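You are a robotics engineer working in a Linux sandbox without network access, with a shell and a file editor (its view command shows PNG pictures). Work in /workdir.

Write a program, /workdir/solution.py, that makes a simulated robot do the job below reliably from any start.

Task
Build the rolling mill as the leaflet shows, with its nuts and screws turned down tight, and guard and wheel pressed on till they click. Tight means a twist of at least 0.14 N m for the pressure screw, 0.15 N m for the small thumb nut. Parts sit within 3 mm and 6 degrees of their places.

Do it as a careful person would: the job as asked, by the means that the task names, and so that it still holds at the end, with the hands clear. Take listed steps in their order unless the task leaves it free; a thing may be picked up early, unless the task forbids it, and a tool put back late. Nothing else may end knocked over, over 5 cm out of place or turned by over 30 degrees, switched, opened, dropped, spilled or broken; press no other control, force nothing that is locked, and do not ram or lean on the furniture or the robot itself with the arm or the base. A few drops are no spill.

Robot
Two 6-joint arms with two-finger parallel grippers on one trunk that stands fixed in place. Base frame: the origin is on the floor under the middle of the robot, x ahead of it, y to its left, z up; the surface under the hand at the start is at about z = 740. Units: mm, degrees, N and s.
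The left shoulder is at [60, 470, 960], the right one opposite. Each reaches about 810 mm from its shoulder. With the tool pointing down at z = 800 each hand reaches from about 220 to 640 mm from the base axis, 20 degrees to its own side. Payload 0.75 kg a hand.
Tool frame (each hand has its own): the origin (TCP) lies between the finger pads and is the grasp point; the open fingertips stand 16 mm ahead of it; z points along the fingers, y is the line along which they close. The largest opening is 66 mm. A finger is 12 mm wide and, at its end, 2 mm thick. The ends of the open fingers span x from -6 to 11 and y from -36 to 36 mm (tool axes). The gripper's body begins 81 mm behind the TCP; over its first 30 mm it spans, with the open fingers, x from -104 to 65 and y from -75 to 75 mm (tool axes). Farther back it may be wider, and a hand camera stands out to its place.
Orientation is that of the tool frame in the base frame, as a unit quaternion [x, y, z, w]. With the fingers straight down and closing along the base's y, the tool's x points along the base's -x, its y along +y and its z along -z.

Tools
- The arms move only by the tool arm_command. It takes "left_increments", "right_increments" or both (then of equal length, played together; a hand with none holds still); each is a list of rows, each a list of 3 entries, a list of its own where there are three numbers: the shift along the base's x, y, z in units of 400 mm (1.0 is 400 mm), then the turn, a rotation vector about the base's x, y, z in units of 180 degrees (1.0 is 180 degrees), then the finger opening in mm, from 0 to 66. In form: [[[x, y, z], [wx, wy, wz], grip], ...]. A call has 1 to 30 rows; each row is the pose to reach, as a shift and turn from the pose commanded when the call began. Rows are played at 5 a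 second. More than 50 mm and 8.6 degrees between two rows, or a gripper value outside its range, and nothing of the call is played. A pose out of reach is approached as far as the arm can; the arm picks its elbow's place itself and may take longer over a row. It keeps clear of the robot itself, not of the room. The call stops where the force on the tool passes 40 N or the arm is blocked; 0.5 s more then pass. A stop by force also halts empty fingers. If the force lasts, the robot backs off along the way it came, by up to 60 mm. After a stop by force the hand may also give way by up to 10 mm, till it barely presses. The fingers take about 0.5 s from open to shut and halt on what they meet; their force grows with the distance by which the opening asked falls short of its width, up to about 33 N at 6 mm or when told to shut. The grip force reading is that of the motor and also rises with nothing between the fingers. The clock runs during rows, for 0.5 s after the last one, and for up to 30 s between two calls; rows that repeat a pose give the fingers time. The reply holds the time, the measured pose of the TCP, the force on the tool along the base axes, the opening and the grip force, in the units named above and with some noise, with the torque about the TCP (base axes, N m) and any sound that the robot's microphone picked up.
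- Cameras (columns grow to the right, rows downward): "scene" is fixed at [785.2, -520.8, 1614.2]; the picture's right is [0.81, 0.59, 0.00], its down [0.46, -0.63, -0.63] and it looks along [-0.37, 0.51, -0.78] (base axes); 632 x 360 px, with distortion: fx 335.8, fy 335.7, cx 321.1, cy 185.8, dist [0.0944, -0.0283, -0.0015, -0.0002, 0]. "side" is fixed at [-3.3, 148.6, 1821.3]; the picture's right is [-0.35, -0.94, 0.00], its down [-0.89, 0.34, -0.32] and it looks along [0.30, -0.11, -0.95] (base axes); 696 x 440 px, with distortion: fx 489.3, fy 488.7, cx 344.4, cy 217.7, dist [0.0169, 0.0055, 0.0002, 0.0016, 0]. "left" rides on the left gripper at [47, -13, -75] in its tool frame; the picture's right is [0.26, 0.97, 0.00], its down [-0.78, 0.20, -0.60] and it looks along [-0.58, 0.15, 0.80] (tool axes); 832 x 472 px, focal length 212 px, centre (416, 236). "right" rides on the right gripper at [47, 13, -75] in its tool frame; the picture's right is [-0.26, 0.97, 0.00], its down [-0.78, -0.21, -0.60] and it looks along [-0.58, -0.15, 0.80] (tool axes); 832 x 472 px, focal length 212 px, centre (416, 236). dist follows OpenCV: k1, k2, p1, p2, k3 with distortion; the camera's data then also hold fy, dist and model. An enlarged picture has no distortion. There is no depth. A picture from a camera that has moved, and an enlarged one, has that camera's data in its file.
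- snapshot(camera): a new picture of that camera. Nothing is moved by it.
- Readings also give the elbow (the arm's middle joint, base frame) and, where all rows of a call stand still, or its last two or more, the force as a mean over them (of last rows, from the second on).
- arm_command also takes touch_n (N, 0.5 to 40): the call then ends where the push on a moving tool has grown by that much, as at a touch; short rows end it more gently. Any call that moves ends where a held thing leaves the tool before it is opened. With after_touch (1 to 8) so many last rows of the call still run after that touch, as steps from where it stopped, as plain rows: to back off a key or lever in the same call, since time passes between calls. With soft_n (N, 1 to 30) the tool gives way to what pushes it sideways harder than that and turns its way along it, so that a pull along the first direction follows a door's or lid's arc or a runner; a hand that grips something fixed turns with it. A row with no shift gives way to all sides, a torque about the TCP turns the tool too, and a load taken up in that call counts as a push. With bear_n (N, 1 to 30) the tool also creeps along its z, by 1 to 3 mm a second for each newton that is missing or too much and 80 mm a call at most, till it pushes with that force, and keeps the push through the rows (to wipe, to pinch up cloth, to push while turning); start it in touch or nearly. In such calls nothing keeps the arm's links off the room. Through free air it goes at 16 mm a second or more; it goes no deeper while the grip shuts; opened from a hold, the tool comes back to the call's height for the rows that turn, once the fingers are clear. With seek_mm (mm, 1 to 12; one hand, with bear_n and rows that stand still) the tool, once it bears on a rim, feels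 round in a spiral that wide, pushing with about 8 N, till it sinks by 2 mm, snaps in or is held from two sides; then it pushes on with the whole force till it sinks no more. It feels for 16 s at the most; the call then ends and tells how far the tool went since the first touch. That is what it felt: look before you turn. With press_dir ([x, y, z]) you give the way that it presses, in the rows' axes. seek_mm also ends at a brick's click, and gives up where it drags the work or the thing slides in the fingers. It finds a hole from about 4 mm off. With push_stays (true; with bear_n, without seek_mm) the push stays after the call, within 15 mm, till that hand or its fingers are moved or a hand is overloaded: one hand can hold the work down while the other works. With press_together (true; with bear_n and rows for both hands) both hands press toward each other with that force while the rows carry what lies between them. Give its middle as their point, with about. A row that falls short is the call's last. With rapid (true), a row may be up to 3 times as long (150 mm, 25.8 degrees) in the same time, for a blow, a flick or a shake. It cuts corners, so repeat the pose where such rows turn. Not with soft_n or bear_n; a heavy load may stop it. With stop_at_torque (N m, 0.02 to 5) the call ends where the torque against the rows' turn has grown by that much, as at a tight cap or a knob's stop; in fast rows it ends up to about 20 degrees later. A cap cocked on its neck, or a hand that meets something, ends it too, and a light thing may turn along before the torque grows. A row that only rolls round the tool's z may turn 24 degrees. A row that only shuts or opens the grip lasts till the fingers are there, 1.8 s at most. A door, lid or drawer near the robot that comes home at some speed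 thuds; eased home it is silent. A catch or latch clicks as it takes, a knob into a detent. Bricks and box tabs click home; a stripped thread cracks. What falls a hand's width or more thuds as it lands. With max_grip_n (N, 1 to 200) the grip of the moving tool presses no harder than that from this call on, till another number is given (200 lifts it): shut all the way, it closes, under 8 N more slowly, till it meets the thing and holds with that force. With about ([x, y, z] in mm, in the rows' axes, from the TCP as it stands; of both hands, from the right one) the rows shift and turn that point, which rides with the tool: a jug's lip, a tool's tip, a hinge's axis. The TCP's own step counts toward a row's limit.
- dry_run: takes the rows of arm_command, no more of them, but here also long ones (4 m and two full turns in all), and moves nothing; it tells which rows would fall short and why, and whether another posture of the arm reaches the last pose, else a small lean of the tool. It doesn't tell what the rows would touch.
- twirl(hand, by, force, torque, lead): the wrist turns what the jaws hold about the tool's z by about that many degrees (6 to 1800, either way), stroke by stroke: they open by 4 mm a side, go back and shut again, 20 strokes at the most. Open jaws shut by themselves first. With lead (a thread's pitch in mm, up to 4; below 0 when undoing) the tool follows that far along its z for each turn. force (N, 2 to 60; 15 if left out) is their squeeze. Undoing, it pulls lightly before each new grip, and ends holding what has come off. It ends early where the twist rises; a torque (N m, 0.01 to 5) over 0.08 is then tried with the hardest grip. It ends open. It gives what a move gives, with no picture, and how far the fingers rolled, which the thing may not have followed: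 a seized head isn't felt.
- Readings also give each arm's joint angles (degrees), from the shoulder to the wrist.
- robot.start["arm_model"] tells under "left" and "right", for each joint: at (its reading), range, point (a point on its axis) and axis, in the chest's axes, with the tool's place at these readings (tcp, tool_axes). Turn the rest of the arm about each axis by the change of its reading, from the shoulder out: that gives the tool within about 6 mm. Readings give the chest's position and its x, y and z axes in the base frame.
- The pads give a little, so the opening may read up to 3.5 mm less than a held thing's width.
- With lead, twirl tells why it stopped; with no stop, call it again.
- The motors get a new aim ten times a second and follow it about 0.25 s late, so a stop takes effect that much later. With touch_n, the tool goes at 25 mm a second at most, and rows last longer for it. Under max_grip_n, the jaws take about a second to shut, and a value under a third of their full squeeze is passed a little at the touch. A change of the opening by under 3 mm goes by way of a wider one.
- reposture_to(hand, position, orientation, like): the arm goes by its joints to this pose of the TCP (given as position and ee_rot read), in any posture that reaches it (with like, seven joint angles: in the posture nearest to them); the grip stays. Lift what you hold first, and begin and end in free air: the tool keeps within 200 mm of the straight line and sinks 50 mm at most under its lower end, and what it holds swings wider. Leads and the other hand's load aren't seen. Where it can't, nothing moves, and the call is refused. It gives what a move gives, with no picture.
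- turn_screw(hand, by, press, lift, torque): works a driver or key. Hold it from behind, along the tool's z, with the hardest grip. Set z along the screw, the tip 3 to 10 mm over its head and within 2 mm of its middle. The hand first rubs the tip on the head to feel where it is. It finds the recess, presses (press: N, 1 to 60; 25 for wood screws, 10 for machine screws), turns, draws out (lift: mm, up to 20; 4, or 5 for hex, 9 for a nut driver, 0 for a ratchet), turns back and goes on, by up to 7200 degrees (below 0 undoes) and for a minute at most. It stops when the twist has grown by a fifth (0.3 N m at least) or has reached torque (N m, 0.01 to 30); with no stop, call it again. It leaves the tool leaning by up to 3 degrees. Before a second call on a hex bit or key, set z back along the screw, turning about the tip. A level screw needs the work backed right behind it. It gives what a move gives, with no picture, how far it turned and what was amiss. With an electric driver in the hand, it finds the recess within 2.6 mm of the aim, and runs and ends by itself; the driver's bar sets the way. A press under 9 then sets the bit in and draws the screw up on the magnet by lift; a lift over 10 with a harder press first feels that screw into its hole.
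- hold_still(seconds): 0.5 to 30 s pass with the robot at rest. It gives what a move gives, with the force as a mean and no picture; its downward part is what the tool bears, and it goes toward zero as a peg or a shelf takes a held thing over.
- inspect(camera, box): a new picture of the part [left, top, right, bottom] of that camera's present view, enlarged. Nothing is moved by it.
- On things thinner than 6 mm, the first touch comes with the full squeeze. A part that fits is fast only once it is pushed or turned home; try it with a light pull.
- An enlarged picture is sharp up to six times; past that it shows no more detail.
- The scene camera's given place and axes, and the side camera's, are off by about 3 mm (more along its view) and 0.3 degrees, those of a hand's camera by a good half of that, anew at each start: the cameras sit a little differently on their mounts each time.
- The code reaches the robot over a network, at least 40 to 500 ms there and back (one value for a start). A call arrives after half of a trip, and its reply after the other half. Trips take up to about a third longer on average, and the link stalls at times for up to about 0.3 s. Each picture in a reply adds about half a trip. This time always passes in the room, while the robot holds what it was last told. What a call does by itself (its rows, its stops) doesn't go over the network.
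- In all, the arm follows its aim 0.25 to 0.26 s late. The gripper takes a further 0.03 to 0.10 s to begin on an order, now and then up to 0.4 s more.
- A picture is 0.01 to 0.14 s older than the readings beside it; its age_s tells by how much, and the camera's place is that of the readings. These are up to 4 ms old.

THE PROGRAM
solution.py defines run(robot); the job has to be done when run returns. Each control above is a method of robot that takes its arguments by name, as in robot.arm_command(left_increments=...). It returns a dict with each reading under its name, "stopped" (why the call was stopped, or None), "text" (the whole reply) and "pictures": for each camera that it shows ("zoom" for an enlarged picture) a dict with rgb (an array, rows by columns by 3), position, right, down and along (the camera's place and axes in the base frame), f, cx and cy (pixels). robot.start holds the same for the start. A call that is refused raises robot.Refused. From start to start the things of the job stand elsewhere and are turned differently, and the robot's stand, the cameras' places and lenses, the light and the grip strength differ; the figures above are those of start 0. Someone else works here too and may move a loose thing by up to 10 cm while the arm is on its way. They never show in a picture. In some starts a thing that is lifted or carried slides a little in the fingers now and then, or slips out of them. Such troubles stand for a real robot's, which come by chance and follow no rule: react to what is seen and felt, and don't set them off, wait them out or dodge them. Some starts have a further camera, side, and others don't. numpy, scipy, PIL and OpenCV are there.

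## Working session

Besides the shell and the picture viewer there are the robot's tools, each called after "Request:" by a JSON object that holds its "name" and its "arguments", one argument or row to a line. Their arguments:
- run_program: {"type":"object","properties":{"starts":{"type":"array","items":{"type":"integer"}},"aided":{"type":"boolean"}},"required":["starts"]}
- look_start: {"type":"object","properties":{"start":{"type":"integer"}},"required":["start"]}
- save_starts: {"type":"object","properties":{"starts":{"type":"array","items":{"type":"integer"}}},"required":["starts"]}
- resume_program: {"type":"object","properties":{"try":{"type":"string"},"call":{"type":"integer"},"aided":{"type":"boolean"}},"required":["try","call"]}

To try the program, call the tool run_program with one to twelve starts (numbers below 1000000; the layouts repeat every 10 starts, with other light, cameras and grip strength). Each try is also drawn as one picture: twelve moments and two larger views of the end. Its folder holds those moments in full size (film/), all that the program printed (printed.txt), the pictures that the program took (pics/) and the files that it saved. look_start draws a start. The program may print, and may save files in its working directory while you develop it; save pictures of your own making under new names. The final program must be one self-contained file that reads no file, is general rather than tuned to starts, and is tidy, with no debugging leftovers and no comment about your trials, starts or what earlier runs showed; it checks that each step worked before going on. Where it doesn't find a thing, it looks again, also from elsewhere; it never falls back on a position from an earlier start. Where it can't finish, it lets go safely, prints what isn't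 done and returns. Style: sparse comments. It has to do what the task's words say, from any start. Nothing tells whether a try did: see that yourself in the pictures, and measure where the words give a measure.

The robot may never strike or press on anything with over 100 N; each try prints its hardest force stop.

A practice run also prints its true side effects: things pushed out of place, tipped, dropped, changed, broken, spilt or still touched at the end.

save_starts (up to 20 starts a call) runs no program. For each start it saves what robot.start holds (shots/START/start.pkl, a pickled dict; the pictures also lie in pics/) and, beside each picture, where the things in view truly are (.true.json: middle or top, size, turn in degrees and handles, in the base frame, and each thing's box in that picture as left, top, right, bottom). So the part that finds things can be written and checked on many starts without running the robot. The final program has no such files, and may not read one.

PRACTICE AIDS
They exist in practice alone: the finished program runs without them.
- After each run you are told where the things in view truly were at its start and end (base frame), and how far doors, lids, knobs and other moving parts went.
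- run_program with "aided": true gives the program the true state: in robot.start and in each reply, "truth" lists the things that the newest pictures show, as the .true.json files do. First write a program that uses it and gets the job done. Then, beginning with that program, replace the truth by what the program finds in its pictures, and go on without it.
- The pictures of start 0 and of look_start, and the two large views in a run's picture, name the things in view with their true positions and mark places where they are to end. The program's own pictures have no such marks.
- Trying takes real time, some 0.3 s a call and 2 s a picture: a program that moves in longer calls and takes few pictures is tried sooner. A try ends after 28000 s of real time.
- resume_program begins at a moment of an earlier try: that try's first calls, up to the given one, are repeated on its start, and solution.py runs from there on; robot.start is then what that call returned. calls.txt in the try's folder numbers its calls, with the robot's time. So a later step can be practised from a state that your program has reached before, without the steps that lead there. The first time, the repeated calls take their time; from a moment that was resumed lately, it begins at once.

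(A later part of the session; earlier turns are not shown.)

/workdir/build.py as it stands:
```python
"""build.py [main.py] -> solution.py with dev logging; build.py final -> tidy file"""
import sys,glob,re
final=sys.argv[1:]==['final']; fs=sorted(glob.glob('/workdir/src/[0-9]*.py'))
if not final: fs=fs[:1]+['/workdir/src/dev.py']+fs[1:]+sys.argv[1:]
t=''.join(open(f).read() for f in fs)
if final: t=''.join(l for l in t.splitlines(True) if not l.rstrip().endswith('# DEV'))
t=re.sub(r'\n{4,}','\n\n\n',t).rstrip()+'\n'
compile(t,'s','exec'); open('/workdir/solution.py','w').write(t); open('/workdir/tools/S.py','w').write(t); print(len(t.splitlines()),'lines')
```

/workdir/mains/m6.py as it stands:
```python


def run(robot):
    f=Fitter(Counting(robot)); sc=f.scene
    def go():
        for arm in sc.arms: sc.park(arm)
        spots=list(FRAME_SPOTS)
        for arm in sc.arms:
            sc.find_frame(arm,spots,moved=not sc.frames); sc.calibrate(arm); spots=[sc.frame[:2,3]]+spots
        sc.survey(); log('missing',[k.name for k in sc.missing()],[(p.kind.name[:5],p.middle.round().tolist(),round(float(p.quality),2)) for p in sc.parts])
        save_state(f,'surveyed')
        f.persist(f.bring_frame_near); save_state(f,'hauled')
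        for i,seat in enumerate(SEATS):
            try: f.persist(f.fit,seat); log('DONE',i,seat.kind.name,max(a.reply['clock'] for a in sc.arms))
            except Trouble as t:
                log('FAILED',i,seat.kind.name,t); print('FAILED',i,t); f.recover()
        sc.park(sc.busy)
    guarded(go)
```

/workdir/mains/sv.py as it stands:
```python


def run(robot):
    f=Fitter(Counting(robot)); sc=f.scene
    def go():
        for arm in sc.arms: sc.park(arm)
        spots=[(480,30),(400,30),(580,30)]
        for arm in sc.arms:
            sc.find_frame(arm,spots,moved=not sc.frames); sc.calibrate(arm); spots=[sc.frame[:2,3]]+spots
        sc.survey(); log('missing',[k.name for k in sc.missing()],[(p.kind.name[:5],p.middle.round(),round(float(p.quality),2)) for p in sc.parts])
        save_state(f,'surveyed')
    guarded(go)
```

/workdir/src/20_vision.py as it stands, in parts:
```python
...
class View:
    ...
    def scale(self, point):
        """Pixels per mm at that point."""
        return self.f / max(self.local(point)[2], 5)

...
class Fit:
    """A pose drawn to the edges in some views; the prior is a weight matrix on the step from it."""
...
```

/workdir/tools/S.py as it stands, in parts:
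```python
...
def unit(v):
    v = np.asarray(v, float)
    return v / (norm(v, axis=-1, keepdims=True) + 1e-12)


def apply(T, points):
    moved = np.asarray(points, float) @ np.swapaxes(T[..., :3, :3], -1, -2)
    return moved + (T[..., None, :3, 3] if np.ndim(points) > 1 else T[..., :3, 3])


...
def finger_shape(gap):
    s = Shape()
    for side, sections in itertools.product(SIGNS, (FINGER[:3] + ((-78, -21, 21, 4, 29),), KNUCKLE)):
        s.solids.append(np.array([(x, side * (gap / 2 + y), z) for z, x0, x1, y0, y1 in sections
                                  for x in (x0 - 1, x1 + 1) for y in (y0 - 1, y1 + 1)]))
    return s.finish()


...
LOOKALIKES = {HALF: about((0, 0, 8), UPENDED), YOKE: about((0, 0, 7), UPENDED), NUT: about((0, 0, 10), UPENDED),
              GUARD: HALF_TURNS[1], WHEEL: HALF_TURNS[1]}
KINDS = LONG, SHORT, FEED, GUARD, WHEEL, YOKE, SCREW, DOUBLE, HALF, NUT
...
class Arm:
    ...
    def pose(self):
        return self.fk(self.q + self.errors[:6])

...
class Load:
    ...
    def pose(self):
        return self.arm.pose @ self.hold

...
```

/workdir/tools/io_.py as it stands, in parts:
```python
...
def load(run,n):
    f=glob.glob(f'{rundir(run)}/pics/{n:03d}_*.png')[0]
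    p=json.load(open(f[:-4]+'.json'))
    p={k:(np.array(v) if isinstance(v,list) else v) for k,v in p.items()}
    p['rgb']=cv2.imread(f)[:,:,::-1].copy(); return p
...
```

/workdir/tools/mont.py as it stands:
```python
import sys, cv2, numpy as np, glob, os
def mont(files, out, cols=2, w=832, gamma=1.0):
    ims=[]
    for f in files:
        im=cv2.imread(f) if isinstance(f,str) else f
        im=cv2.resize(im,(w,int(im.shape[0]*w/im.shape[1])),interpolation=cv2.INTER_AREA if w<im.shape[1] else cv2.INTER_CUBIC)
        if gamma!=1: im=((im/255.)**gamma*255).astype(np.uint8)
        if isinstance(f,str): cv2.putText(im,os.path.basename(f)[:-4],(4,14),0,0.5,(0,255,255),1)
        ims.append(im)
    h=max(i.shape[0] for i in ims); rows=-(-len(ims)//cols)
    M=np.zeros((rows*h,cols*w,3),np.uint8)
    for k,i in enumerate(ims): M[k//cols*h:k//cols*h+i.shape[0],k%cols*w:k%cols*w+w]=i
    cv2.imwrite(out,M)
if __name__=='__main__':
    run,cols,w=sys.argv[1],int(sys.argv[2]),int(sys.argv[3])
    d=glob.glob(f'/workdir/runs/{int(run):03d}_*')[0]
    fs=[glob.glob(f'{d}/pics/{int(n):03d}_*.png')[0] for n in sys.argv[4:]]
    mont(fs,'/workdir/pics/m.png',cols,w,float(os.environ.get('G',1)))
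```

```bash
cd /workdir/tools; cat off.py sv.py; cat > t21.py <<'EOF'
from off import *
import pickle, types
def view_of(d):
    v=object.__new__(View); v.rgb,v.f,v.centre,v.tool,v.pose=d['rgb'],d['f'],d['centre'],d['tool'],d['pose']; v.fingers=finger_shape(66); v.levels={}
    v.arm=types.SimpleNamespace(table_hue=d['hue']); return v
if __name__=='__main__':
  for fn in ('svparts0.pkl','svparts5.pkl'):
    for n,k,T,q,d in pickle.load(open(fn,'rb')):
        kind=KINDS[k]; v=view_of(d)
        a=Fit(kind.shape,T,[v],2); b=Fit(kind.shape,a.pose@LOOKALIKES[kind],[v],2)
        ray=apply(T,kind.shape.centre)-v.pose[:3,3]; r=unit(ray)@T[:3,:3]
        print(n,kind.name[:5],'q %.2f'%q,'up',T[2,:3].round(1),'ray',r.round(1),'px/mm %.1f'%v.scale(T[:3,3]),'ev %.0f %.0f'%(a.evidence,b.evidence),'sc %.2f %.2f'%(a.score,b.score),'d %.1f'%(a.evidence-b.evidence))
EOF
python3 build.py 2>/dev/null; cd ..; python3 build.py mains/m6.py; cd tools; python3 t21.py
```

```text
"""offline access to a run's pictures with its calibration"""
import os,sys,pickle,glob,json,types
os.chdir('/workdir/tools')
from S import *
import S
from mont import mont
S.log=lambda *a:None
def rundirs(run): return sorted(glob.glob(f'/workdir/runs/{int(run):03d}_start*'),key=lambda d:int(d.split('start')[-1]))
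def picture(f):
    p=json.load(open(f[:-4]+'.json')); p['rgb']=cv2.imread(f)[:,:,::-1].copy(); return p
def arms_of(d):
    c=pickle.load(open(d+'/cal.pkl','rb')); rb=types.SimpleNamespace(start=pickle.load(open('/workdir/shots/0/start.pkl','rb')))
    sc=Scene(rb)
    for a,e,m in zip(sc.arms,c['errors'],c['mount']): a.errors=e; a.given_mount=m; a.gap=66
    sc.frames=[c['frame']]
    if '/015_' in d:
        sc.sightings=[(s[0],0,*s[2:]) for s in c['sight']]; sc.adjust(); sc.adjust()
    return sc,c
def overlay(view,things,gamma=.8,others=(),k=1):
    im=((view.rgb[:,:,::-1]/255.)**gamma*255).astype('u1').copy(); im=cv2.resize(im,None,fx=k,fy=k,interpolation=cv2.INTER_CUBIC)
    for sh,T in things:
        for x,y in (view.edges(sh,T,[o for o in others if o[1] is not T])[1]+.5)*k-.5: cv2.circle(im,(int(x*16),int(y*16)),13,(0,255,0),-1,cv2.LINE_AA,4)
    return im
def truth(n):
    o={}
    for f in glob.glob(f'/workdir/shots/{n%10}/pics/*.true.json'):
        j=json.load(open(f)); j=j['things'] if isinstance(j,dict) and 'things' in j else j
        for t in j: o[(t['name'],tuple(t['centre']))]=t
    return list(o.values())
def view_of(run,n,arm):
    return View(picture(glob.glob(f'{rundirs(run)[0]}/pics/{n:03d}_*.png')[0]),arm)
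def tri(*obs):
    A=np.zeros((3,3)); b=np.zeros(3)
    for v,uv in obs:
        d=unit(v.ground(uv,0)-v.pose[:3,3]); M=np.eye(3)-np.outer(d,d); A+=M; b+=M@v.pose[:3,3]
    return np.linalg.solve(A,b)
def scene_of(n):
    sc,c=arms_of(rundirs(15)[n]); s=pickle.load(open(f'/workdir/tools/scene{n}.pkl','rb'))
    v=types.SimpleNamespace(pose=shift(400,0,1050))
    sc.parts=[Part(KINDS[k],T,q,v) for k,T,q in s['parts']]; sc.boards=[(BOARDS[k],T) for k,T in s['boards']]; sc.backdrop,sc.inland=s['backdrop'],s['inland']; sc.missing(); return sc
def state_of(path):
    rb=types.SimpleNamespace(start=None); return load_state(rb,path)
def surveyed(n): return state_of(f'/workdir/runs/020_start{20+n}/surveyed.pkl')
def tmap(sc,but=(),marks=()):
    h=sc.terrain(but).maps[0]-TABLE; im=cv2.applyColorMap((np.clip(h/260,0,1)**.5*255).astype('u1'),cv2.COLORMAP_TURBO)
    im[(sc.inland.repeat(4,0).repeat(4,1)<=0)]//=2
    for p in marks: cv2.circle(im,(int(p[1]-CORNER[1]),int(p[0]-CORNER[0])),2,(255,255,255),-1)
    return im[::-1,::-1][100:,100:1500]
def find_pic(d,o):
    """the raw picture behind overlay o"""
    import re
    lines=open(d+'/log.txt').read(); n=len(re.findall(r'\[o\d+\]',lines)); fs=sorted(glob.glob(d+'/pics/*.png'),key=lambda f:int(os.path.basename(f).split('_')[0]))
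    ref=cv2.imread(f'{d}/o{o:03d}.jpg',0)[::8,::8].astype('f4'); k=int(len(fs)*o/n); best=(-1,None)
    for f in sorted(fs,key=lambda f:abs(fs.index(f)-k)):
        im=cv2.imread(f,0)[::8,::8].astype('f4')
        if im.shape==ref.shape: best=max(best,(np.corrcoef(im.ravel(),ref.ravel())[0,1],f))
        if best[0]>.97: break
    return best[1]
"""offline survey on run 015: sv.py [layouts]"""
from off import *
import time
def strips(d,sc,c):
    fs=sorted(glob.glob(d+'/pics/*.png')); wide=[i for i,f in enumerate(fs) if not f.endswith('zoom.png')][-8:]
    for a,h in zip(sc.arms,c['hue']): a.table_hue=h
    for i,j in zip(wide,wide[1:]+[len(fs)]):
        arm=sc.arms[0 if 'left' in fs[i][-10:] else 1]; v=View(picture(fs[i]),arm); zs=[View(picture(f),arm) for f in fs[i+1:j]]
        def zoom(px,v=v,zs=zs,arm=arm,f=fs[i]):
            lo,hi=np.clip(px.min(0),0,(832,472)),np.clip(px.max(0),0,(832,472)); ok=[]
            for z in zs:
                k=z.f/v.f; a=(0-z.centre)/k+v.centre; b=(np.array([832,472])-z.centre)/k+v.centre
                if (a<=lo+5).all() and (b>=hi-5).all(): ok.append(z)
            if ok: return max(ok,key=lambda z:z.f)
            size=np.array([832,472])*np.clip(((hi-lo)/(832,472)).max(),1/6,.9); co=np.clip((lo+hi-size)/2,0,(832,472)-size); k=832/size[0]
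            p=picture(f); p['rgb']=cv2.warpAffine(p['rgb'],np.c_[k*np.eye(2),-k*co+(k-1)/2],(832,472),flags=cv2.INTER_CUBIC); p['f']*=k; p['cx']=(p['cx']-co[0])*k; p['cy']=(p['cy']-co[1])*k
            z=View(p,arm); z.fake=True; return z
        arm.zoom=zoom; yield v
def tile(p,size=150):
    v=p.view; s=v.scale(p.middle); r=p.kind.shape.radius*1.25*s; c=v.project(p.middle); k=size/2/r
    w=copy.copy(v); w.rgb=cv2.warpAffine(cv2.GaussianBlur(v.rgb,(0,0),max(.3,.4/k)),np.c_[k*np.eye(2),size/2-k*c],(size,size)); w.f=v.f*k; w.centre=(v.centre-c)*k+size/2
    im=((w.rgb[:,:,::-1]/255.)**.7*255).astype('u1').copy()
    for x,y in w.edges(*p.thing)[1][::2]: cv2.circle(im,(int(x*16),int(y*16)),6,(0,255,0),-1,cv2.LINE_AA,4)
    cv2.putText(im,f'{p.kind.name[:6]} {p.quality:.2f}',(2,12),0,.45,(0,255,255),1); return im
if __name__=='__main__':
    if os.environ.get('V'): S.log=lambda *a:print(*a)
    np.set_printoptions(linewidth=200,suppress=True,precision=2)
    for n in map(int,sys.argv[1:]):
        d=rundirs(15)[n]; sc,c=arms_of(d); t=time.time()
        for v in strips(d,sc,c): sc.overviews.append(v); v.arm.q=v.joints; sc.spot(v)
        sc.chart(); pickle.dump(dict(parts=[(KINDS.index(p.kind),p.pose,p.quality) for p in sc.parts],boards=[(BOARDS.index(s),T) for s,T in sc.boards],backdrop=sc.backdrop,inland=sc.inland),open(f'/workdir/tools/scene{n}.pkl','wb'))
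        H=sc.terrain().maps[0]-TABLE; im=cv2.applyColorMap(np.clip(np.sqrt(H)*16,0,255).astype('u1'),cv2.COLORMAP_TURBO); im[cv2.resize(sc.inland,(1600,852))<=0]//=2; cv2.imwrite(f'/workdir/pics/ter{n}.png',im[::-1,::-1])
        ps=sorted(sc.parts,key=lambda p:(KINDS.index(p.kind),-p.quality)); out=[]
        for k in KINDS:
            q=[round(float(p.quality),2) for p in ps if p.kind is k]; out.append(f"{k.name[:5]}{'' if len(q)==k.count else '!!'}{q}")
        err=[min([norm(p.middle-t_['centre']) for p in ps if p.kind.name.split()[0] in t_['name']] or [99]) for t_ in truth(n) if 'frame' not in t_['name']]
        print(n,f'{time.time()-t:.0f}s',*out,'maxerr',np.sort(err)[-3:].round(0))
        mont([tile(p) for p in ps],f'/workdir/pics/sv{n}.png',11,150)
2232 lines
0 guard q 0.70 up [-0. -0.  1.] ray [-0.4 -0.7 -0.6] px/mm 4.3 ev 249 233 sc 0.71 0.86 d 16.2
0 wheel q 0.66 up [ 0.  -0.1  1. ] ray [ 0.1  0.7 -0.7] px/mm 3.7 ev 323 295 sc 0.71 0.68 d 28.0
0 yoke q 0.77 up [-0.1  0.1 -1. ] ray [0.  0.2 1. ] px/mm 3.8 ev 176 210 sc 0.80 0.81 d -33.2
0 yoke q 0.76 up [-0.2  0.1 -1. ] ray [-0.   0.2  1. ] px/mm 4.0 ev 178 200 sc 0.80 0.79 d -22.0
0 half  q 0.87 up [ 0. -0. -1.] ray [0.3 0.2 0.9] px/mm 4.2 ev 170 112 sc 0.88 0.67 d 58.4
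0 half  q 0.84 up [ 0.  0. -1.] ray [ 0.4 -0.   0.9] px/mm 4.8 ev 132 78 sc 0.83 0.62 d 54.1
0 half  q 0.80 up [-0.4  0.   0.9] ray [ 0.5  0.  -0.8] px/mm 5.4 ev 154 98 sc 0.81 0.71 d 55.7
0 half  q 0.65 up [0. 0. 1.] ray [ 0.7 -0.1 -0.7] px/mm 4.9 ev 167 118 sc 0.82 0.74 d 49.5
0 nut q 0.87 up [-0. -0.  1.] ray [ 0.4  0.2 -0.9] px/mm 4.0 ev 68 21 sc 0.90 0.50 d 46.8
0 nut q 0.85 up [-0.  0.  1.] ray [ 0.1 -0.5 -0.8] px/mm 4.5 ev 67 28 sc 0.85 0.52 d 39.7
0 nut q 0.83 up [ 0. -0.  1.] ray [ 0.   0.6 -0.8] px/mm 5.2 ev 65 30 sc 0.84 0.53 d 35.4
0 nut q 0.71 up [0.  0.8 0.6] ray [-0.1 -0.9 -0.4] px/mm 4.9 ev 57 13 sc 0.72 0.46 d 44.3
1 guard q 0.90 up [ 0. -0.  1.] ray [ 0.1 -0.  -1. ] px/mm 4.8 ev 208 157 sc 0.93 0.66 d 50.9
1 wheel q 0.68 up [ 0. -0.  1.] ray [ 0.1  0.6 -0.8] px/mm 3.7 ev 312 279 sc 0.70 0.66 d 32.7
1 yoke q 0.80 up [ 0. -0. -1.] ray [-0.2  0.6  0.8] px/mm 3.1 ev 209 232 sc 0.87 0.85 d -22.2
1 yoke q 0.78 up [0. 0. 1.] ray [ 0.4  0.  -0.9] px/mm 3.3 ev 244 230 sc 0.91 0.96 d 13.2
1 half  q 0.91 up [ 0. -0. -1.] ray [0.4 0.2 0.9] px/mm 4.0 ev 181 117 sc 0.91 0.69 d 64.4
1 half  q 0.85 up [ 0.  0. -1.] ray [0.4 0.  0.9] px/mm 4.6 ev 139 79 sc 0.85 0.62 d 59.6
1 half  q 0.72 up [-0.  0.  1.] ray [ 0.1 -0.2 -1. ] px/mm 4.2 ev 136 107 sc 0.73 0.70 d 28.6
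1 half  q 0.63 up [ 0. -0.  1.] ray [ 0.6 -0.3 -0.7] px/mm 3.0 ev 133 74 sc 0.87 0.71 d 58.7
1 nut q 0.87 up [-0.  0.  1.] ray [ 0.2 -0.5 -0.9] px/mm 3.8 ev 71 35 sc 0.87 0.56 d 35.9
1 nut q 0.84 up [-0. -0.  1.] ray [ 0.1  0.3 -0.9] px/mm 4.7 ev 66 26 sc 0.85 0.52 d 40.2
1 nut q 0.82 up [0.1 0.8 0.6] ray [ 0. -1. -0.] px/mm 3.4 ev 86 51 sc 0.86 0.62 d 34.7
1 nut q 0.64 up [-0.  1.  0.] ray [-0.3 -0.9  0.5] px/mm 5.2 ev 54 38 sc 0.66 0.62 d 15.4
2 guard q 0.74 up [ 0. -0.  1.] ray [ 0.3 -0.5 -0.8] px/mm 4.1 ev 161 127 sc 0.79 0.58 d 34.4
2 wheel q 0.69 up [ 0.  -0.4  0.9] ray [ 0.1  0.8 -0.5] px/mm 3.6 ev 353 325 sc 0.74 0.71 d 28.1
2 yoke q 0.85 up [-0. -0. -1.] ray [-0.4  0.1  0.9] px/mm 4.0 ev 200 220 sc 0.88 0.85 d -19.3
2 yoke q 0.69 up [0. 0. 1.] ray [ 0.5 -0.3 -0.8] px/mm 3.4 ev 260 224 sc 0.91 0.90 d 36.1
2 half  q 0.89 up [ 0. -0. -1.] ray [0.3 0.2 0.9] px/mm 4.1 ev 174 114 sc 0.89 0.68 d 60.0
2 half  q 0.84 up [ 0.  0. -1.] ray [ 0.3 -0.   0.9] px/mm 4.7 ev 136 84 sc 0.84 0.63 d 52.5
2 half  q 0.84 up [-0. -0.  1.] ray [-0.5 -0.5 -0.7] px/mm 2.8 ev 188 124 sc 0.88 0.76 d 64.4
2 half  q 0.65 up [-0.  0.  1.] ray [ 0.8  0.1 -0.6] px/mm 4.2 ev 175 120 sc 0.85 0.76 d 54.4
2 nut q 0.91 up [-0.  0.  1.] ray [ 0.6 -0.3 -0.8] px/mm 3.1 ev 81 42 sc 0.91 0.59 d 39.4
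2 nut q 0.90 up [-0. -0.  1.] ray [ 0.7  0.2 -0.7] px/mm 3.0 ev 82 40 sc 0.90 0.59 d 42.1
2 nut q 0.80 up [-0. -0.  1.] ray [ 0.2  0.2 -1. ] px/mm 4.5 ev 66 27 sc 0.85 0.52 d 39.4
2 nut q 0.67 up [0. 0. 1.] ray [-0.1 -0.3 -0.9] px/mm 5.6 ev 46 23 sc 0.87 0.56 d 23.4
3 guard q 0.92 up [-0. -0.  1.] ray [ 0.8 -0.3 -0.6] px/mm 2.6 ev 253 130 sc 0.92 0.56 d 122.9
3 wheel q 0.61 up [-0.  -0.4  0.9] ray [-0.3 -0.3 -0.9] px/mm 3.3 ev 251 294 sc 0.64 0.68 d -43.1
3 yoke q 0.71 up [-0.4  0.1 -0.9] ray [-0.3 -0.2  0.9] px/mm 3.3 ev 166 184 sc 0.89 0.85 d -18.1
3 yoke q 0.67 up [-0. -0.  1.] ray [-0.3 -0.6 -0.7] px/mm 3.3 ev 173 149 sc 0.86 0.88 d 23.8
3 half  q 0.83 up [-0.  0. -1.] ray [0.2 0.3 0.9] px/mm 3.8 ev 153 107 sc 0.84 0.67 d 46.2
3 half  q 0.81 up [ 0.  0. -1.] ray [-0.  0.  1.] px/mm 4.7 ev 153 123 sc 0.81 0.71 d 29.9
3 half  q 0.79 up [-0. -0. -1.] ray [0.2 0.2 1. ] px/mm 4.3 ev 142 91 sc 0.80 0.62 d 50.7
3 half  q 0.74 up [-0.  0.  1.] ray [ 0.2  0.7 -0.6] px/mm 4.9 ev 190 137 sc 0.88 0.79 d 53.3
3 nut q 0.85 up [-0.  0.  1.] ray [ 0.3 -0.1 -1. ] px/mm 4.1 ev 74 33 sc 0.90 0.55 d 41.3
3 nut q 0.85 up [-0.  0.  1.] ray [ 0.5 -0.2 -0.8] px/mm 3.6 ev 72 34 sc 0.88 0.55 d 38.4
3 nut q 0.85 up [-0. -0.  1.] ray [ 0.1  0.5 -0.9] px/mm 5.2 ev 68 24 sc 0.85 0.50 d 43.9
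3 nut q 0.74 up [ 0.  -0.4  0.9] ray [ 0.2  0.7 -0.7] px/mm 4.3 ev 65 20 sc 0.80 0.49 d 45.2
4 guard q 0.74 up [-0. -0.  1.] ray [-0.7 -0.4 -0.6] px/mm 2.9 ev 309 153 sc 0.95 0.86 d 156.2
4 wheel q 0.62 up [ 0.  -0.1  1. ] ray [ 0.3  0.7 -0.6] px/mm 2.9 ev 267 232 sc 0.65 0.62 d 35.4
4 yoke q 0.74 up [-0.  0.  1.] ray [-0.3  0.4 -0.9] px/mm 4.5 ev 226 205 sc 0.84 0.86 d 20.6
4 yoke q 0.70 up [0.1 0.1 1. ] ray [-0.4 -0.4 -0.8] px/mm 4.1 ev 124 123 sc 0.64 0.67 d 1.3
4 half  q 0.86 up [ 0. -0.  1.] ray [ 0.6 -0.6 -0.6] px/mm 4.4 ev 180 115 sc 0.87 0.73 d 65.0
4 half  q 0.79 up [ 0.1  0.  -1. ] ray [0. 0. 1.] px/mm 4.6 ev 124 115 sc 0.77 0.68 d 8.8
4 half  q 0.79 up [-0. -0.  1.] ray [-0.4 -0.4 -0.8] px/mm 4.8 ev 162 114 sc 0.81 0.73 d 48.4
4 half  q 0.68 up [-0. -0. -1.] ray [0.1 0.3 1. ] px/mm 4.0 ev 130 89 sc 0.77 0.62 d 40.7
4 nut q 0.88 up [-0. -0.  1.] ray [ 0.6 -0.2 -0.7] px/mm 3.1 ev 81 40 sc 0.91 0.59 d 40.3
4 nut q 0.85 up [ 0. -0.  1.] ray [ 0.1  0.5 -0.8] px/mm 5.0 ev 69 26 sc 0.86 0.51 d 42.7
4 nut q 0.85 up [-0. -0.  1.] ray [ 0.7  0.2 -0.6] px/mm 2.8 ev 76 35 sc 0.85 0.56 d 40.6
4 nut q 0.84 up [ 0. -0.  1.] ray [-0.1  0.5 -0.9] px/mm 5.4 ev 68 25 sc 0.86 0.51 d 43.8
5 guard q 0.91 up [-0.  0.  1.] ray [ 0.  -0.3 -1. ] px/mm 3.9 ev 190 212 sc 0.91 0.91 d -22.5
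5 wheel q 0.68 up [ 0. -0.  1.] ray [ 0.2  0.7 -0.7] px/mm 3.2 ev 334 291 sc 0.71 0.67 d 43.7
5 yoke q 0.82 up [-0.  0. -1.] ray [-0.3 -0.3  0.9] px/mm 3.6 ev 231 252 sc 0.92 0.89 d -21.2
5 yoke q 0.76 up [0. 0. 1.] ray [ 0.4 -0.1 -0.9] px/mm 3.2 ev 242 222 sc 0.87 0.90 d 20.0
5 half  q 0.79 up [-0.  0. -1.] ray [0.2 0.  1. ] px/mm 4.7 ev 137 83 sc 0.78 0.60 d 53.9
5 half  q 0.79 up [-0.  0.  1.] ray [ 0.1  0.4 -0.9] px/mm 4.1 ev 175 128 sc 0.83 0.77 d 46.8
5 half  q 0.66 up [ 0. -0.  1.] ray [ 0.5  0.  -0.9] px/mm 4.9 ev 160 112 sc 0.79 0.71 d 48.1
5 half  q 0.65 up [-0.  0. -1.] ray [ 0.2 -0.2  1. ] px/mm 5.6 ev 135 85 sc 0.78 0.61 d 49.7
5 nut q 0.91 up [-0. -0.  1.] ray [ 0.7 -0.2 -0.7] px/mm 2.8 ev 84 42 sc 0.92 0.60 d 42.0
5 nut q 0.86 up [-0.  0.  1.] ray [ 0.1 -0.6 -0.8] px/mm 4.0 ev 70 39 sc 0.86 0.57 d 31.2
5 nut q 0.83 up [-0. -0.  1.] ray [ 0.3  0.1 -0.9] px/mm 4.1 ev 71 29 sc 0.88 0.53 d 42.2
5 nut q 0.83 up [-0. -0.  1.] ray [ 0.1  0.4 -0.9] px/mm 5.0 ev 65 22 sc 0.84 0.50 d 43.4
6 guard q 0.82 up [0. 0. 1.] ray [ 0.2 -0.8 -0.6] px/mm 3.4 ev 184 146 sc 0.76 0.60 d 37.9
6 wheel q 0.60 up [-0.  -0.1  1. ] ray [ 0.4  0.7 -0.6] px/mm 2.9 ev 254 214 sc 0.64 0.60 d 39.5
6 yoke q 0.73 up [-0.  0. -1.] ray [-0.4  0.2  0.9] px/mm 3.6 ev 203 228 sc 0.85 0.85 d -25.5
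6 yoke q 0.70 up [0. 0. 1.] ray [ 0.6 -0.  -0.8] px/mm 3.1 ev 222 193 sc 0.87 0.86 d 28.8
6 half  q 0.84 up [-0.1  0.2  1. ] ray [-0.2 -0.5 -0.8] px/mm 3.6 ev 188 128 sc 0.87 0.77 d 60.3
6 half  q 0.82 up [0. 0. 1.] ray [ 0.2  0.8 -0.6] px/mm 4.0 ev 23 -5 sc 0.46 0.39 d 27.1
6 half  q 0.80 up [ 0.1 -0.  -1. ] ray [0. 0. 1.] px/mm 4.8 ev 152 139 sc 0.82 0.73 d 13.1
6 half  q 0.73 up [ 0.1 -0.  -1. ] ray [0.  0.3 1. ] px/mm 4.1 ev 120 101 sc 0.70 0.63 d 19.0
6 nut q 0.87 up [-0.  0.  1.] ray [ 0.2 -0.6 -0.8] px/mm 3.7 ev 75 36 sc 0.88 0.56 d 39.5
6 nut q 0.86 up [-0. -0.  1.] ray [ 0.7 -0.2 -0.7] px/mm 2.9 ev 74 79 sc 0.86 0.76 d -4.3
6 nut q 0.84 up [0. 0. 1.] ray [ 0.1 -0.7 -0.7] px/mm 4.0 ev 72 30 sc 0.85 0.54 d 41.9
6 nut q 0.83 up [-0.  0.  1.] ray [ 0.3 -0.5 -0.8] px/mm 3.7 ev 68 37 sc 0.85 0.56 d 31.8
7 guard q 0.85 up [-0. -0.  1.] ray [ 0.3 -0.6 -0.7] px/mm 3.1 ev 234 113 sc 0.86 0.54 d 120.5
7 wheel q 0.78 up [-0. -0.  1.] ray [-0.   0.5 -0.9] px/mm 3.9 ev 393 320 sc 0.77 0.72 d 73.7
7 yoke q 0.79 up [-0.  0. -1.] ray [0.  0.3 0.9] px/mm 4.1 ev 184 197 sc 0.81 0.78 d -13.1
7 yoke q 0.76 up [ 0. -0.  1.] ray [ 0.3  0.3 -0.9] px/mm 4.3 ev 247 231 sc 0.88 0.92 d 16.9
7 half  q 0.83 up [-0.  0. -1.] ray [ 0.5 -0.2  0.9] px/mm 5.1 ev 151 97 sc 0.83 0.64 d 53.7
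7 half  q 0.82 up [ 0. -0. -1.] ray [0.5 0.1 0.9] px/mm 4.4 ev 161 92 sc 0.83 0.61 d 68.9
7 half  q 0.78 up [-0. -0.  1.] ray [ 0.3 -0.6 -0.7] px/mm 2.9 ev 155 100 sc 0.94 0.81 d 54.9
7 half  q 0.77 up [-0. -0.  1.] ray [ 0.4 -0.1 -0.9] px/mm 5.0 ev 156 107 sc 0.77 0.70 d 48.8
7 nut q 0.83 up [-0. -0.  1.] ray [ 0.4  0.3 -0.9] px/mm 4.2 ev 70 25 sc 0.87 0.51 d 44.9
7 nut q 0.83 up [ 0.1 -0.2  1. ] ray [-0. -0. -1.] px/mm 4.8 ev 67 39 sc 0.88 0.58 d 28.3
7 nut q 0.80 up [-0. -0.  1.] ray [ 0.3  0.6 -0.7] px/mm 4.4 ev 66 22 sc 0.81 0.50 d 43.6
7 nut q 0.65 up [0. 0. 1.] ray [-0.3 -0.1 -1. ] px/mm 5.6 ev 44 19 sc 0.86 0.54 d 25.0
8 guard q 0.89 up [ 0. -0.  1.] ray [ 0.6 -0.4 -0.7] px/mm 2.7 ev 222 323 sc 0.83 0.78 d -101.2
8 wheel q 0.68 up [ 0. -0.  1.] ray [ 0.1  0.6 -0.8] px/mm 3.7 ev 317 275 sc 0.71 0.66 d 41.9
8 yoke q 0.78 up [-0. -0. -1.] ray [-0.3  0.3  0.9] px/mm 3.6 ev 206 226 sc 0.86 0.84 d -20.0
8 yoke q 0.72 up [-0.1 -0.  -1. ] ray [0.  0.3 1. ] px/mm 4.2 ev 160 188 sc 0.76 0.76 d -27.6
8 half  q 0.88 up [-0. -0. -1.] ray [0.3 0.2 0.9] px/mm 4.0 ev 171 115 sc 0.89 0.68 d 56.7
8 half  q 0.83 up [-0. -0. -1.] ray [0.3 0.  0.9] px/mm 4.6 ev 138 87 sc 0.83 0.63 d 51.3
8 half  q 0.74 up [ 0. -0.  1.] ray [-0.2  0.3 -0.9] px/mm 4.3 ev 168 123 sc 0.81 0.75 d 44.3
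8 half  q 0.68 up [0. 0. 1.] ray [ 0.5  0.4 -0.7] px/mm 4.6 ev 166 126 sc 0.82 0.77 d 39.7
8 nut q 0.85 up [-0.  0.  1.] ray [ 0.2 -0.5 -0.9] px/mm 4.6 ev 67 27 sc 0.86 0.52 d 40.9
8 nut q 0.76 up [-0.   0.3  1. ] ray [ 0.4 -0.8 -0.5] px/mm 4.4 ev -14 -29 sc 0.32 0.26 d 15.5
8 nut q 0.64 up [0.3 0.1 0.9] ray [-0.4 -0.4 -0.8] px/mm 5.3 ev 60 35 sc 0.81 0.56 d 25.3
8 nut q 0.41 up [0.1 1.  0.2] ray [ 0.7 -0.7 -0. ] px/mm 3.3 ev 32 47 sc 0.57 0.61 d -15.0
9 guard q 0.81 up [ 0. -0.  1.] ray [-0.8 -0.1 -0.6] px/mm 4.2 ev 317 195 sc 0.86 0.84 d 121.9
9 wheel q 0.80 up [-0.  -0.1  1. ] ray [-0.   0.7 -0.7] px/mm 3.4 ev 339 282 sc 0.81 0.74 d 57.1
9 yoke q 0.75 up [ 0.   0.1 -1. ] ray [-0.4 -0.2  0.9] px/mm 3.9 ev 199 214 sc 0.85 0.82 d -14.9
9 yoke q 0.75 up [-0. -0.  1.] ray [-0.3 -0.6 -0.7] px/mm 2.8 ev 243 229 sc 0.88 0.91 d 13.6
9 half  q 0.84 up [ 0.  0. -1.] ray [0.4 0.1 0.9] px/mm 4.2 ev 156 92 sc 0.84 0.62 d 64.1
9 half  q 0.82 up [ 0.1  0.1 -1. ] ray [-0. -0.  1.] px/mm 5.0 ev 139 104 sc 0.78 0.65 d 35.1
9 half  q 0.72 up [0. 0. 1.] ray [-0.2 -0.3 -0.9] px/mm 4.9 ev 156 104 sc 0.78 0.69 d 52.1
9 half  q 0.65 up [ 0.  0. -1.] ray [0.4 0.3 0.9] px/mm 3.7 ev 107 68 sc 0.90 0.68 d 38.7
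9 nut q 0.94 up [-0. -0.  1.] ray [-0. -0. -1.] px/mm 4.8 ev 80 42 sc 0.98 0.60 d 37.7
9 nut q 0.91 up [-0.  0.  1.] ray [ 0.4 -0.3 -0.8] px/mm 3.4 ev 76 37 sc 0.91 0.56 d 39.8
9 nut q 0.84 up [-0.  0.  1.] ray [ 0.1 -0.3 -0.9] px/mm 4.3 ev 65 26 sc 0.84 0.51 d 39.7
9 nut q 0.60 up [-0.  1.  0.] ray [-0.1 -0.8  0.6] px/mm 4.9 ev 44 39 sc 0.61 0.63 d 5.0
```

```bash
cd /workdir; cat tools/T tools/P tools/R; for s in 30 31 33 39; do echo == $s; grep -E "^(DONE|FAILED)" runs/036_start$s/log.txt | cut -c1-60 | awk '{printf "%s%s:%s ", substr($1,1,1),$2,$NF}'; echo; done; grep -n -E "stroke|twists|gauge (nut|press)" runs/036_start33/log.txt | cut -c1-170 | head -60
```

```text
#!/bin/bash
# T RUN START : troubles only, with line numbers
grep -n "^TROUBLE\|^STOP\|^FAILED\|^UNSEAT\|^DONE\|^EXC\|^SHORT\|^lost\|^haul\|^SOUND" /workdir/runs/$(printf %03d $1)_start$2/log.txt | sed 's/; the commanded pose is now the measured one//; s/stopped in //; s/(\(left\|right\) hand)//; s/np.float64//g; s/array//g' | grep -v "torque grew" | awk -F'[: ]' '{ if ($2=="DONE") printf "<%s:%s@%d> ",$1,$3,$NF; else print substr($0,1,'${W:-130}') }'; echo
#!/bin/bash
# P RUN START from to : lines of a log
sed -n "$3,$4p" /workdir/runs/$(printf %03d $1)_start$2/log.txt | grep -v "^ *rec\|^note${G:+\\|$G}" | sed 's/np.float64//g; s/array//g; s/  */ /g; s/\[ /[/g; s/ \]/]/g' | awk '/^ *\[o/ {printf "%s",$0; next} {print substr($0,1,'${W:-150}')}'
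#!/bin/bash
# R STATEPATH 'python statements using f, sc' : builds a resume program
cat > /workdir/mains/r.py <<EOT


def run(robot):
    f=load_state(Counting(robot),'/workdir/runs/$1.pkl'); sc=f.scene
    def go():
$(echo "$2" | sed 's/^/        /')
    guarded(go)
EOT
cd /workdir; python3 build.py mains/r.py; python3 -c "
import pickle; print('resume call',pickle.load(open('/workdir/runs/$1.pkl','rb'))['ncalls'])"
== 30
D0:807.80 D1:859.70 D2:932.40 D3:978.00 D4:1029.20 D5:1093.80 D6:1136.80 D7:1184.60 D8:1249.00 F9:to D10:1415.60 D11:1469.50 D12:1510.00 D13:1752.90 F14:place D15:1995.80 D16:2203.30 D17:2411.80 D18:2591.90 F19:click 
== 31
D0:469.30 D1:512.70 D2:565.90 D3:613.90 D4:707.40 D5:754.80 D6:817.90 D7:871.80 D8:919.90 D9:963.70 F10:in D11:1483.70 F12:way D13:1915.70 D14:2214.20 F15:place F16:place D17:2445.90 F18:tig F19:click 
== 33
D0:602.70 D1:707.00 F2:rolle 
== 39
D0:361.80 D1:492.10 D2:558.00 D3:624.60 D4:715.00 D5:761.50 D6:808.80 D7:855.40 D8:909.50 F9:to F10:in F11:way F12:way D13:1775.60 D14:1978.50 D15:2163.40 D16:2442.80 F17:tig F18:tig D19:3139.90 
```

```bash
cd /workdir; grep -E "stroke|twists|gauge (nut|press)|settle|^DONE|TROUBLE|engage (nut|press)| in (nut|press)" runs/036_start30/log.txt | sed 's/  */ /g; s/\[ /[/g' | awk '/^DONE 12/{p=1} p' | cut -c1-150 | head -75
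```

```text
DONE 12 yoke 1510.00
 engage nut before [0.03 0.24 0.12 -0.24 0.45 16.47] in 4.44 of 5 [0.13 0.18 0.02 -0.31 1.08 8.56] [3.5 -4. 5.5]
 in nut early 0.00 short 7.51 [0.17 1.23 -162.23 2.05 -2.34 7.49] [12.5 -19.5 -5.4] False
gauge nut [0.29 0.7 0.69 0.7 0.7 ] 1.00 [-2.22 -4.13 0.14 -0. 0. 9.24] ray 22.09
 stroke 8.1 1634.80 q7 -164.37 gap 21.40 F [-1.9 2.3 0.3] T 0.05 off [-1.56 0.85 3.76] lag -0.63
 stroke 7.0 1646.30 q7 -164.29 gap 21.40 F [-3.9 4.3 0.2] T 0.09 off [-1.66 0.85 0.85] lag -0.71
 stroke 5.9 1655.20 q7 108.66 gap 21.40 F [-4.9 8.3 -4.3] T -0.02 off [3.64 2.38 0.28] lag 0.00
 settle [0.25 0.01 0.62 -0.01 0.2 0.09] [-0. 0. 0.26 0. -0.2 -0. ] 1657.70
 twists [0.06 0.05 0.02 0.07 0.05 0.05 0.11 0.08 0.09 0.08 0.07 0.07 0.06]
 stroke 4.8 1689.00 q7 -164.32 gap 21.40 F [5.7 -7.7 7.4] T 0.06 off [-0.47 -0.34 4.24] lag -0.68
 stroke 3.7 1700.00 q7 -164.32 gap 21.20 F [2.2 -3.2 2.1] T -0.02 off [0.95 -1.93 3.19] lag -0.68
 stroke 2.6 1712.20 q7 -164.42 gap 21.40 F [5.8 -7.7 6.8] T 0.14 off [0.04 -0.64 -0.03] lag -0.58
 stroke 1.5 1724.40 q7 -92.37 gap 21.20 F [-0.5 -0.6 -0.8] T -0.10 off [0.15 -1.04 -0.03] lag 0.00
 settle [0.03 -0.1 0.72 0.1 0.3 0.1 ] [0.11 0.03 0.22 -0.5 0.89 -1.41] 1727.00
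 twists [0.09 0.17 0.23 0.05 0.04 0.18 0.29 0.3 ]
gauge nut [0.74 0.74 0.74 0.39 0.38] 1.00 [-0.52 -0.28 0.07 0. 0. 0.59] ray 20.30
DONE 13 nut 1752.90
TROUBLE there is no way to bring a nut to its place
TROUBLE there is no way to bring a nut to its place
TROUBLE there is no way to bring a nut to its place
TROUBLE there is no way to bring a nut to its place
TROUBLE there is no way to bring a nut to its place
 engage nut before [0.46 0.07 -0.21 -0.01 0.89 16.26] in -1.60 of 5 [0.48 -0.18 -0.19 0.26 0.94 14.61] [-0.5 -3.4 8.8]
 engage nut before [0.04 -0.02 0.15 0.13 0.4 16.89] in -2.74 of 5 [0.91 -0.58 0.14 1.64 1.95 15.81] [3.5 5.7 12.2]
 engage nut before [-0.08 0.1 0.08 -0.12 -0.75 14.65] in 0.35 of 5 [0.52 -0.22 0.08 0.65 -0.11 12.69] [0.2 2. 11.9]
 engage nut before [0.38 0.35 -0.33 -0.68 0.61 14.79] in 1.50 of 5 [0.46 -0.38 -0.36 0.69 0.87 11.57] [0.1 -3.4 12.6]
 in nut early 0.00 short 0.47 [4.83 1.16 -160.75 -1.81 -15.88 0.48] [12.5 17.4 26. ] False
gauge nut [0.69 0.69 0.69 0.69 0.69] 1.00 [-1.89 2.47 -0.03 0. 0. 7.41] ray 21.16
 stroke 6.3 1888.20 q7 164.40 gap 21.40 F [-1.4 -4.3 2.9] T 0.03 off [-0.14 -2.13 3.21] lag 0.60
 stroke 5.2 1900.30 q7 164.14 gap 21.40 F [-5.4 -10.3 1.4] T 0.02 off [-0.22 -2.74 2.1 ] lag 0.86
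 stroke 4.1 1912.10 q7 164.32 gap 21.40 F [-6.6 -12.2 -0.8] T -0.03 off [-0.33 -2.64 0.25] lag 0.68
 stroke 3.0 1923.80 q7 163.97 gap 21.40 F [-9.4 -13.5 -0.6] T 0.07 off [0.14 -1.61 -0.17] lag 1.03
TROUBLE the nut does not get tight
gauge nut [0.54 0.54 0.53 0.54 0.34] 1.00 [-0.86 3.86 -0. 0. 0. 4.85] ray 21.23
 stroke 3.8 1955.10 q7 164.37 gap 21.40 F [-8.2 -12.1 0.3] T 0.01 off [-0.57 -0.6 3.59] lag 0.63
 stroke 2.7 1966.50 q7 164.45 gap 21.40 F [-8.6 -13.9 0. ] T 0.01 off [-0.83 -2. 0.32] lag 0.55
 stroke 1.6 1974.80 q7 -112.60 gap 21.40 F [-1. 0.1 0.2] T -0.26 off [-2.7 0.53 -0.35] lag 0.00
 settle [-0.14 0.1 1.37 0. -0.01 -0.04] [-0.12 0.01 0.11 0.11 -0.3 -0.31] 1977.50
 twists [0.24 0.19 0.16 0.26 0.37]
gauge nut [0.73 0.73 0.73 0.37 0.35] 1.00 [-0.93 -3.07 -0.1 -0. 0. 0.92] ray 20.52
DONE 15 nut 1995.80
 engage nut before [-0.03 -0.08 -0.23 0.16 -0.12 15.09] in -2.19 of 5 [0.77 -0.77 -0.07 1.16 1.79 15.22] [8.2 9.4 4.9]
 engage nut before [-0.05 -0.06 0.06 0.6 -0.36 15.49] in -2.10 of 5 [0.52 -0.41 0. 0.57 -0.56 15.12] [14.6 18.2 13.3]
 engage nut before [-0.02 0.19 -0.03 -0.26 0.69 16.65] in -1.53 of 5 [0.67 -0.38 -0.06 -0.33 0.86 14.55] [14.2 19.2 6.3]
 engage nut before [-0.18 0.03 0.16 -0.01 -0.31 14.53] in 4.71 of 5 [-0.41 0.14 0.2 -0.82 -0.77 8.29] [6. 8.5 13.1]
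 in nut early 0.00 short 8.01 [0.66 -0.9 -109.33 2.51 -0.51 8.02] [3.9 3.5 5.3] False
gauge nut [0.71 0.71 0.71 0.71 0.45] 1.00 [-0.22 0.56 0.25 0. -0. 5.61] ray 20.93
 stroke 4.5 2095.60 q7 164.13 gap 21.20 F [-14.7 -20.1 -1. ] T 0.04 off [0.99 0.04 7.34] lag 0.87
 stroke 3.4 2106.60 q7 164.25 gap 21.20 F [-11.2 -14.3 -0.8] T 0.00 off [0.62 -0.87 3.68] lag 0.75
 stroke 2.3 2117.50 q7 164.00 gap 21.20 F [-1. -3.7 2.6] T 0.06 off [0.72 -0.76 0.13] lag 1.00
 stroke 1.2 2129.00 q7 164.21 gap 21.40 F [12.1 15.1 10.3] T 0.03 off [0.45 -1.66 -4.21] lag 0.79
 stroke 0.1 2139.80 q7 52.96 gap 21.40 F [2.3 2.3 1.2] T -0.04 off [1.34 -0.84 -5.06] lag 0.00
 settle [-0.12 -0.12 0.46 0.2 -0.09 0.02] [-0.23 -0. 0.13 -0.38 -0.69 -2.31] 2142.30
 twists [0.11 0.04 0.02 0.09 0.05 0.02 0.07 0.11 0.03 0.07 0.03 0.06 0.07]
 stroke 0.0 2175.10 q7 164.20 gap 21.20 F [14.5 17. 0.7] T 0.03 off [0.8 0.26 4.26] lag 0.80
 stroke 0.0 2186.60 q7 36.23 gap 21.20 F [-1.6 -3.1 0.4] T -0.29 off [-0.08 -0.76 6.53] lag 0.00
 settle [-0.08 0.22 1.27 -0.4 -0.02 0.05] [-0.15 0.09 0.37 -0.07 -1. -2.03] 2189.10
 twists [0.27 0.27]
gauge nut [0.61 0.61 0.6 0.41 0.39] 1.00 [0.93 2.99 -0.01 0. -0. 2.65] ray 21.84
DONE 16 nut 2203.30
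 engage pressure screw before [0.25 0.04 0.14 0.31 0. 23.64] in 1.94 of 5 [0.02 -0.35 0.14 1.01 -1.13 20.37] [2.9 -2.9 6. ]
 in pressure screw early 0.00 short 19.73 [1.21 -0.81 -159.55 0.52 -1.91 19.73] [-11.6 13.9 -4.2] False
gauge pressure screw [0.34 0.84 0.84 0.84 0.84 0.3 0.32] 0.96 [-0.14 1.17 -0.08 0. -0. 7.97] ray 16.01
 stroke 6.9 2329.00 q7 -164.16 gap 28.10 F [4. -6.1 6.1] T 0.07 off [0.65 0.01 2.43] lag -0.84
 stroke 5.8 2340.10 q7 -164.02 gap 27.90 F [1.8 -4.2 2.9] T 0.04 off [0.55 0.01 0.92] lag -0.98
 stroke 4.7 2350.70 q7 -164.14 gap 27.90 F [-1.2 -0.2 2.8] T 0.01 off [0.35 0.01 -0.7 ] lag -0.86
 stroke 3.6 2361.20 q7 -164.23 gap 27.90 F [3.4 -6.3 4.6] T 0.11 off [0.26 0.1 -2.79] lag -0.77
 stroke 2.5 2372.80 q7 -164.10 gap 27.90 F [2.2 -4.1 3.7] T 0.07 off [0.46 0.3 -4. ] lag -0.90
 stroke 1.4 2385.30 q7 -164.13 gap 27.90 F [1. -3.5 3.9] T 0.06 off [-0.35 0.79 -7.13] lag -0.87
 stroke 0.3 2395.90 q7 -23.26 gap 28.30 F [-7. 10.7 0.9] T -0.20 off [0.77 0.81 -8.52] lag 0.00
 settle [0.01 0. 1.15 0.1 -0.3 0.2 ] [-0.14 -0.18 0.25 0.5 -0.5 -0.09] 2398.70
 twists [0.25 0.27]
gauge pressure screw [0.82 0.82 0.82 0.28 0.3 0.3 0.18] 0.96 [2.03 0.98 0.09 0. -0. -0.14] ray 15.76
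DONE 17 pressure screw 2411.80
 engage pressure screw before [0.21 -0.2 0.03 0.32 -0.11 24.3 ] in 0.79 of 5 [0.54 -0.2 0.05 0.21 0.84 21.53] [6. 7.9 5.1]
```

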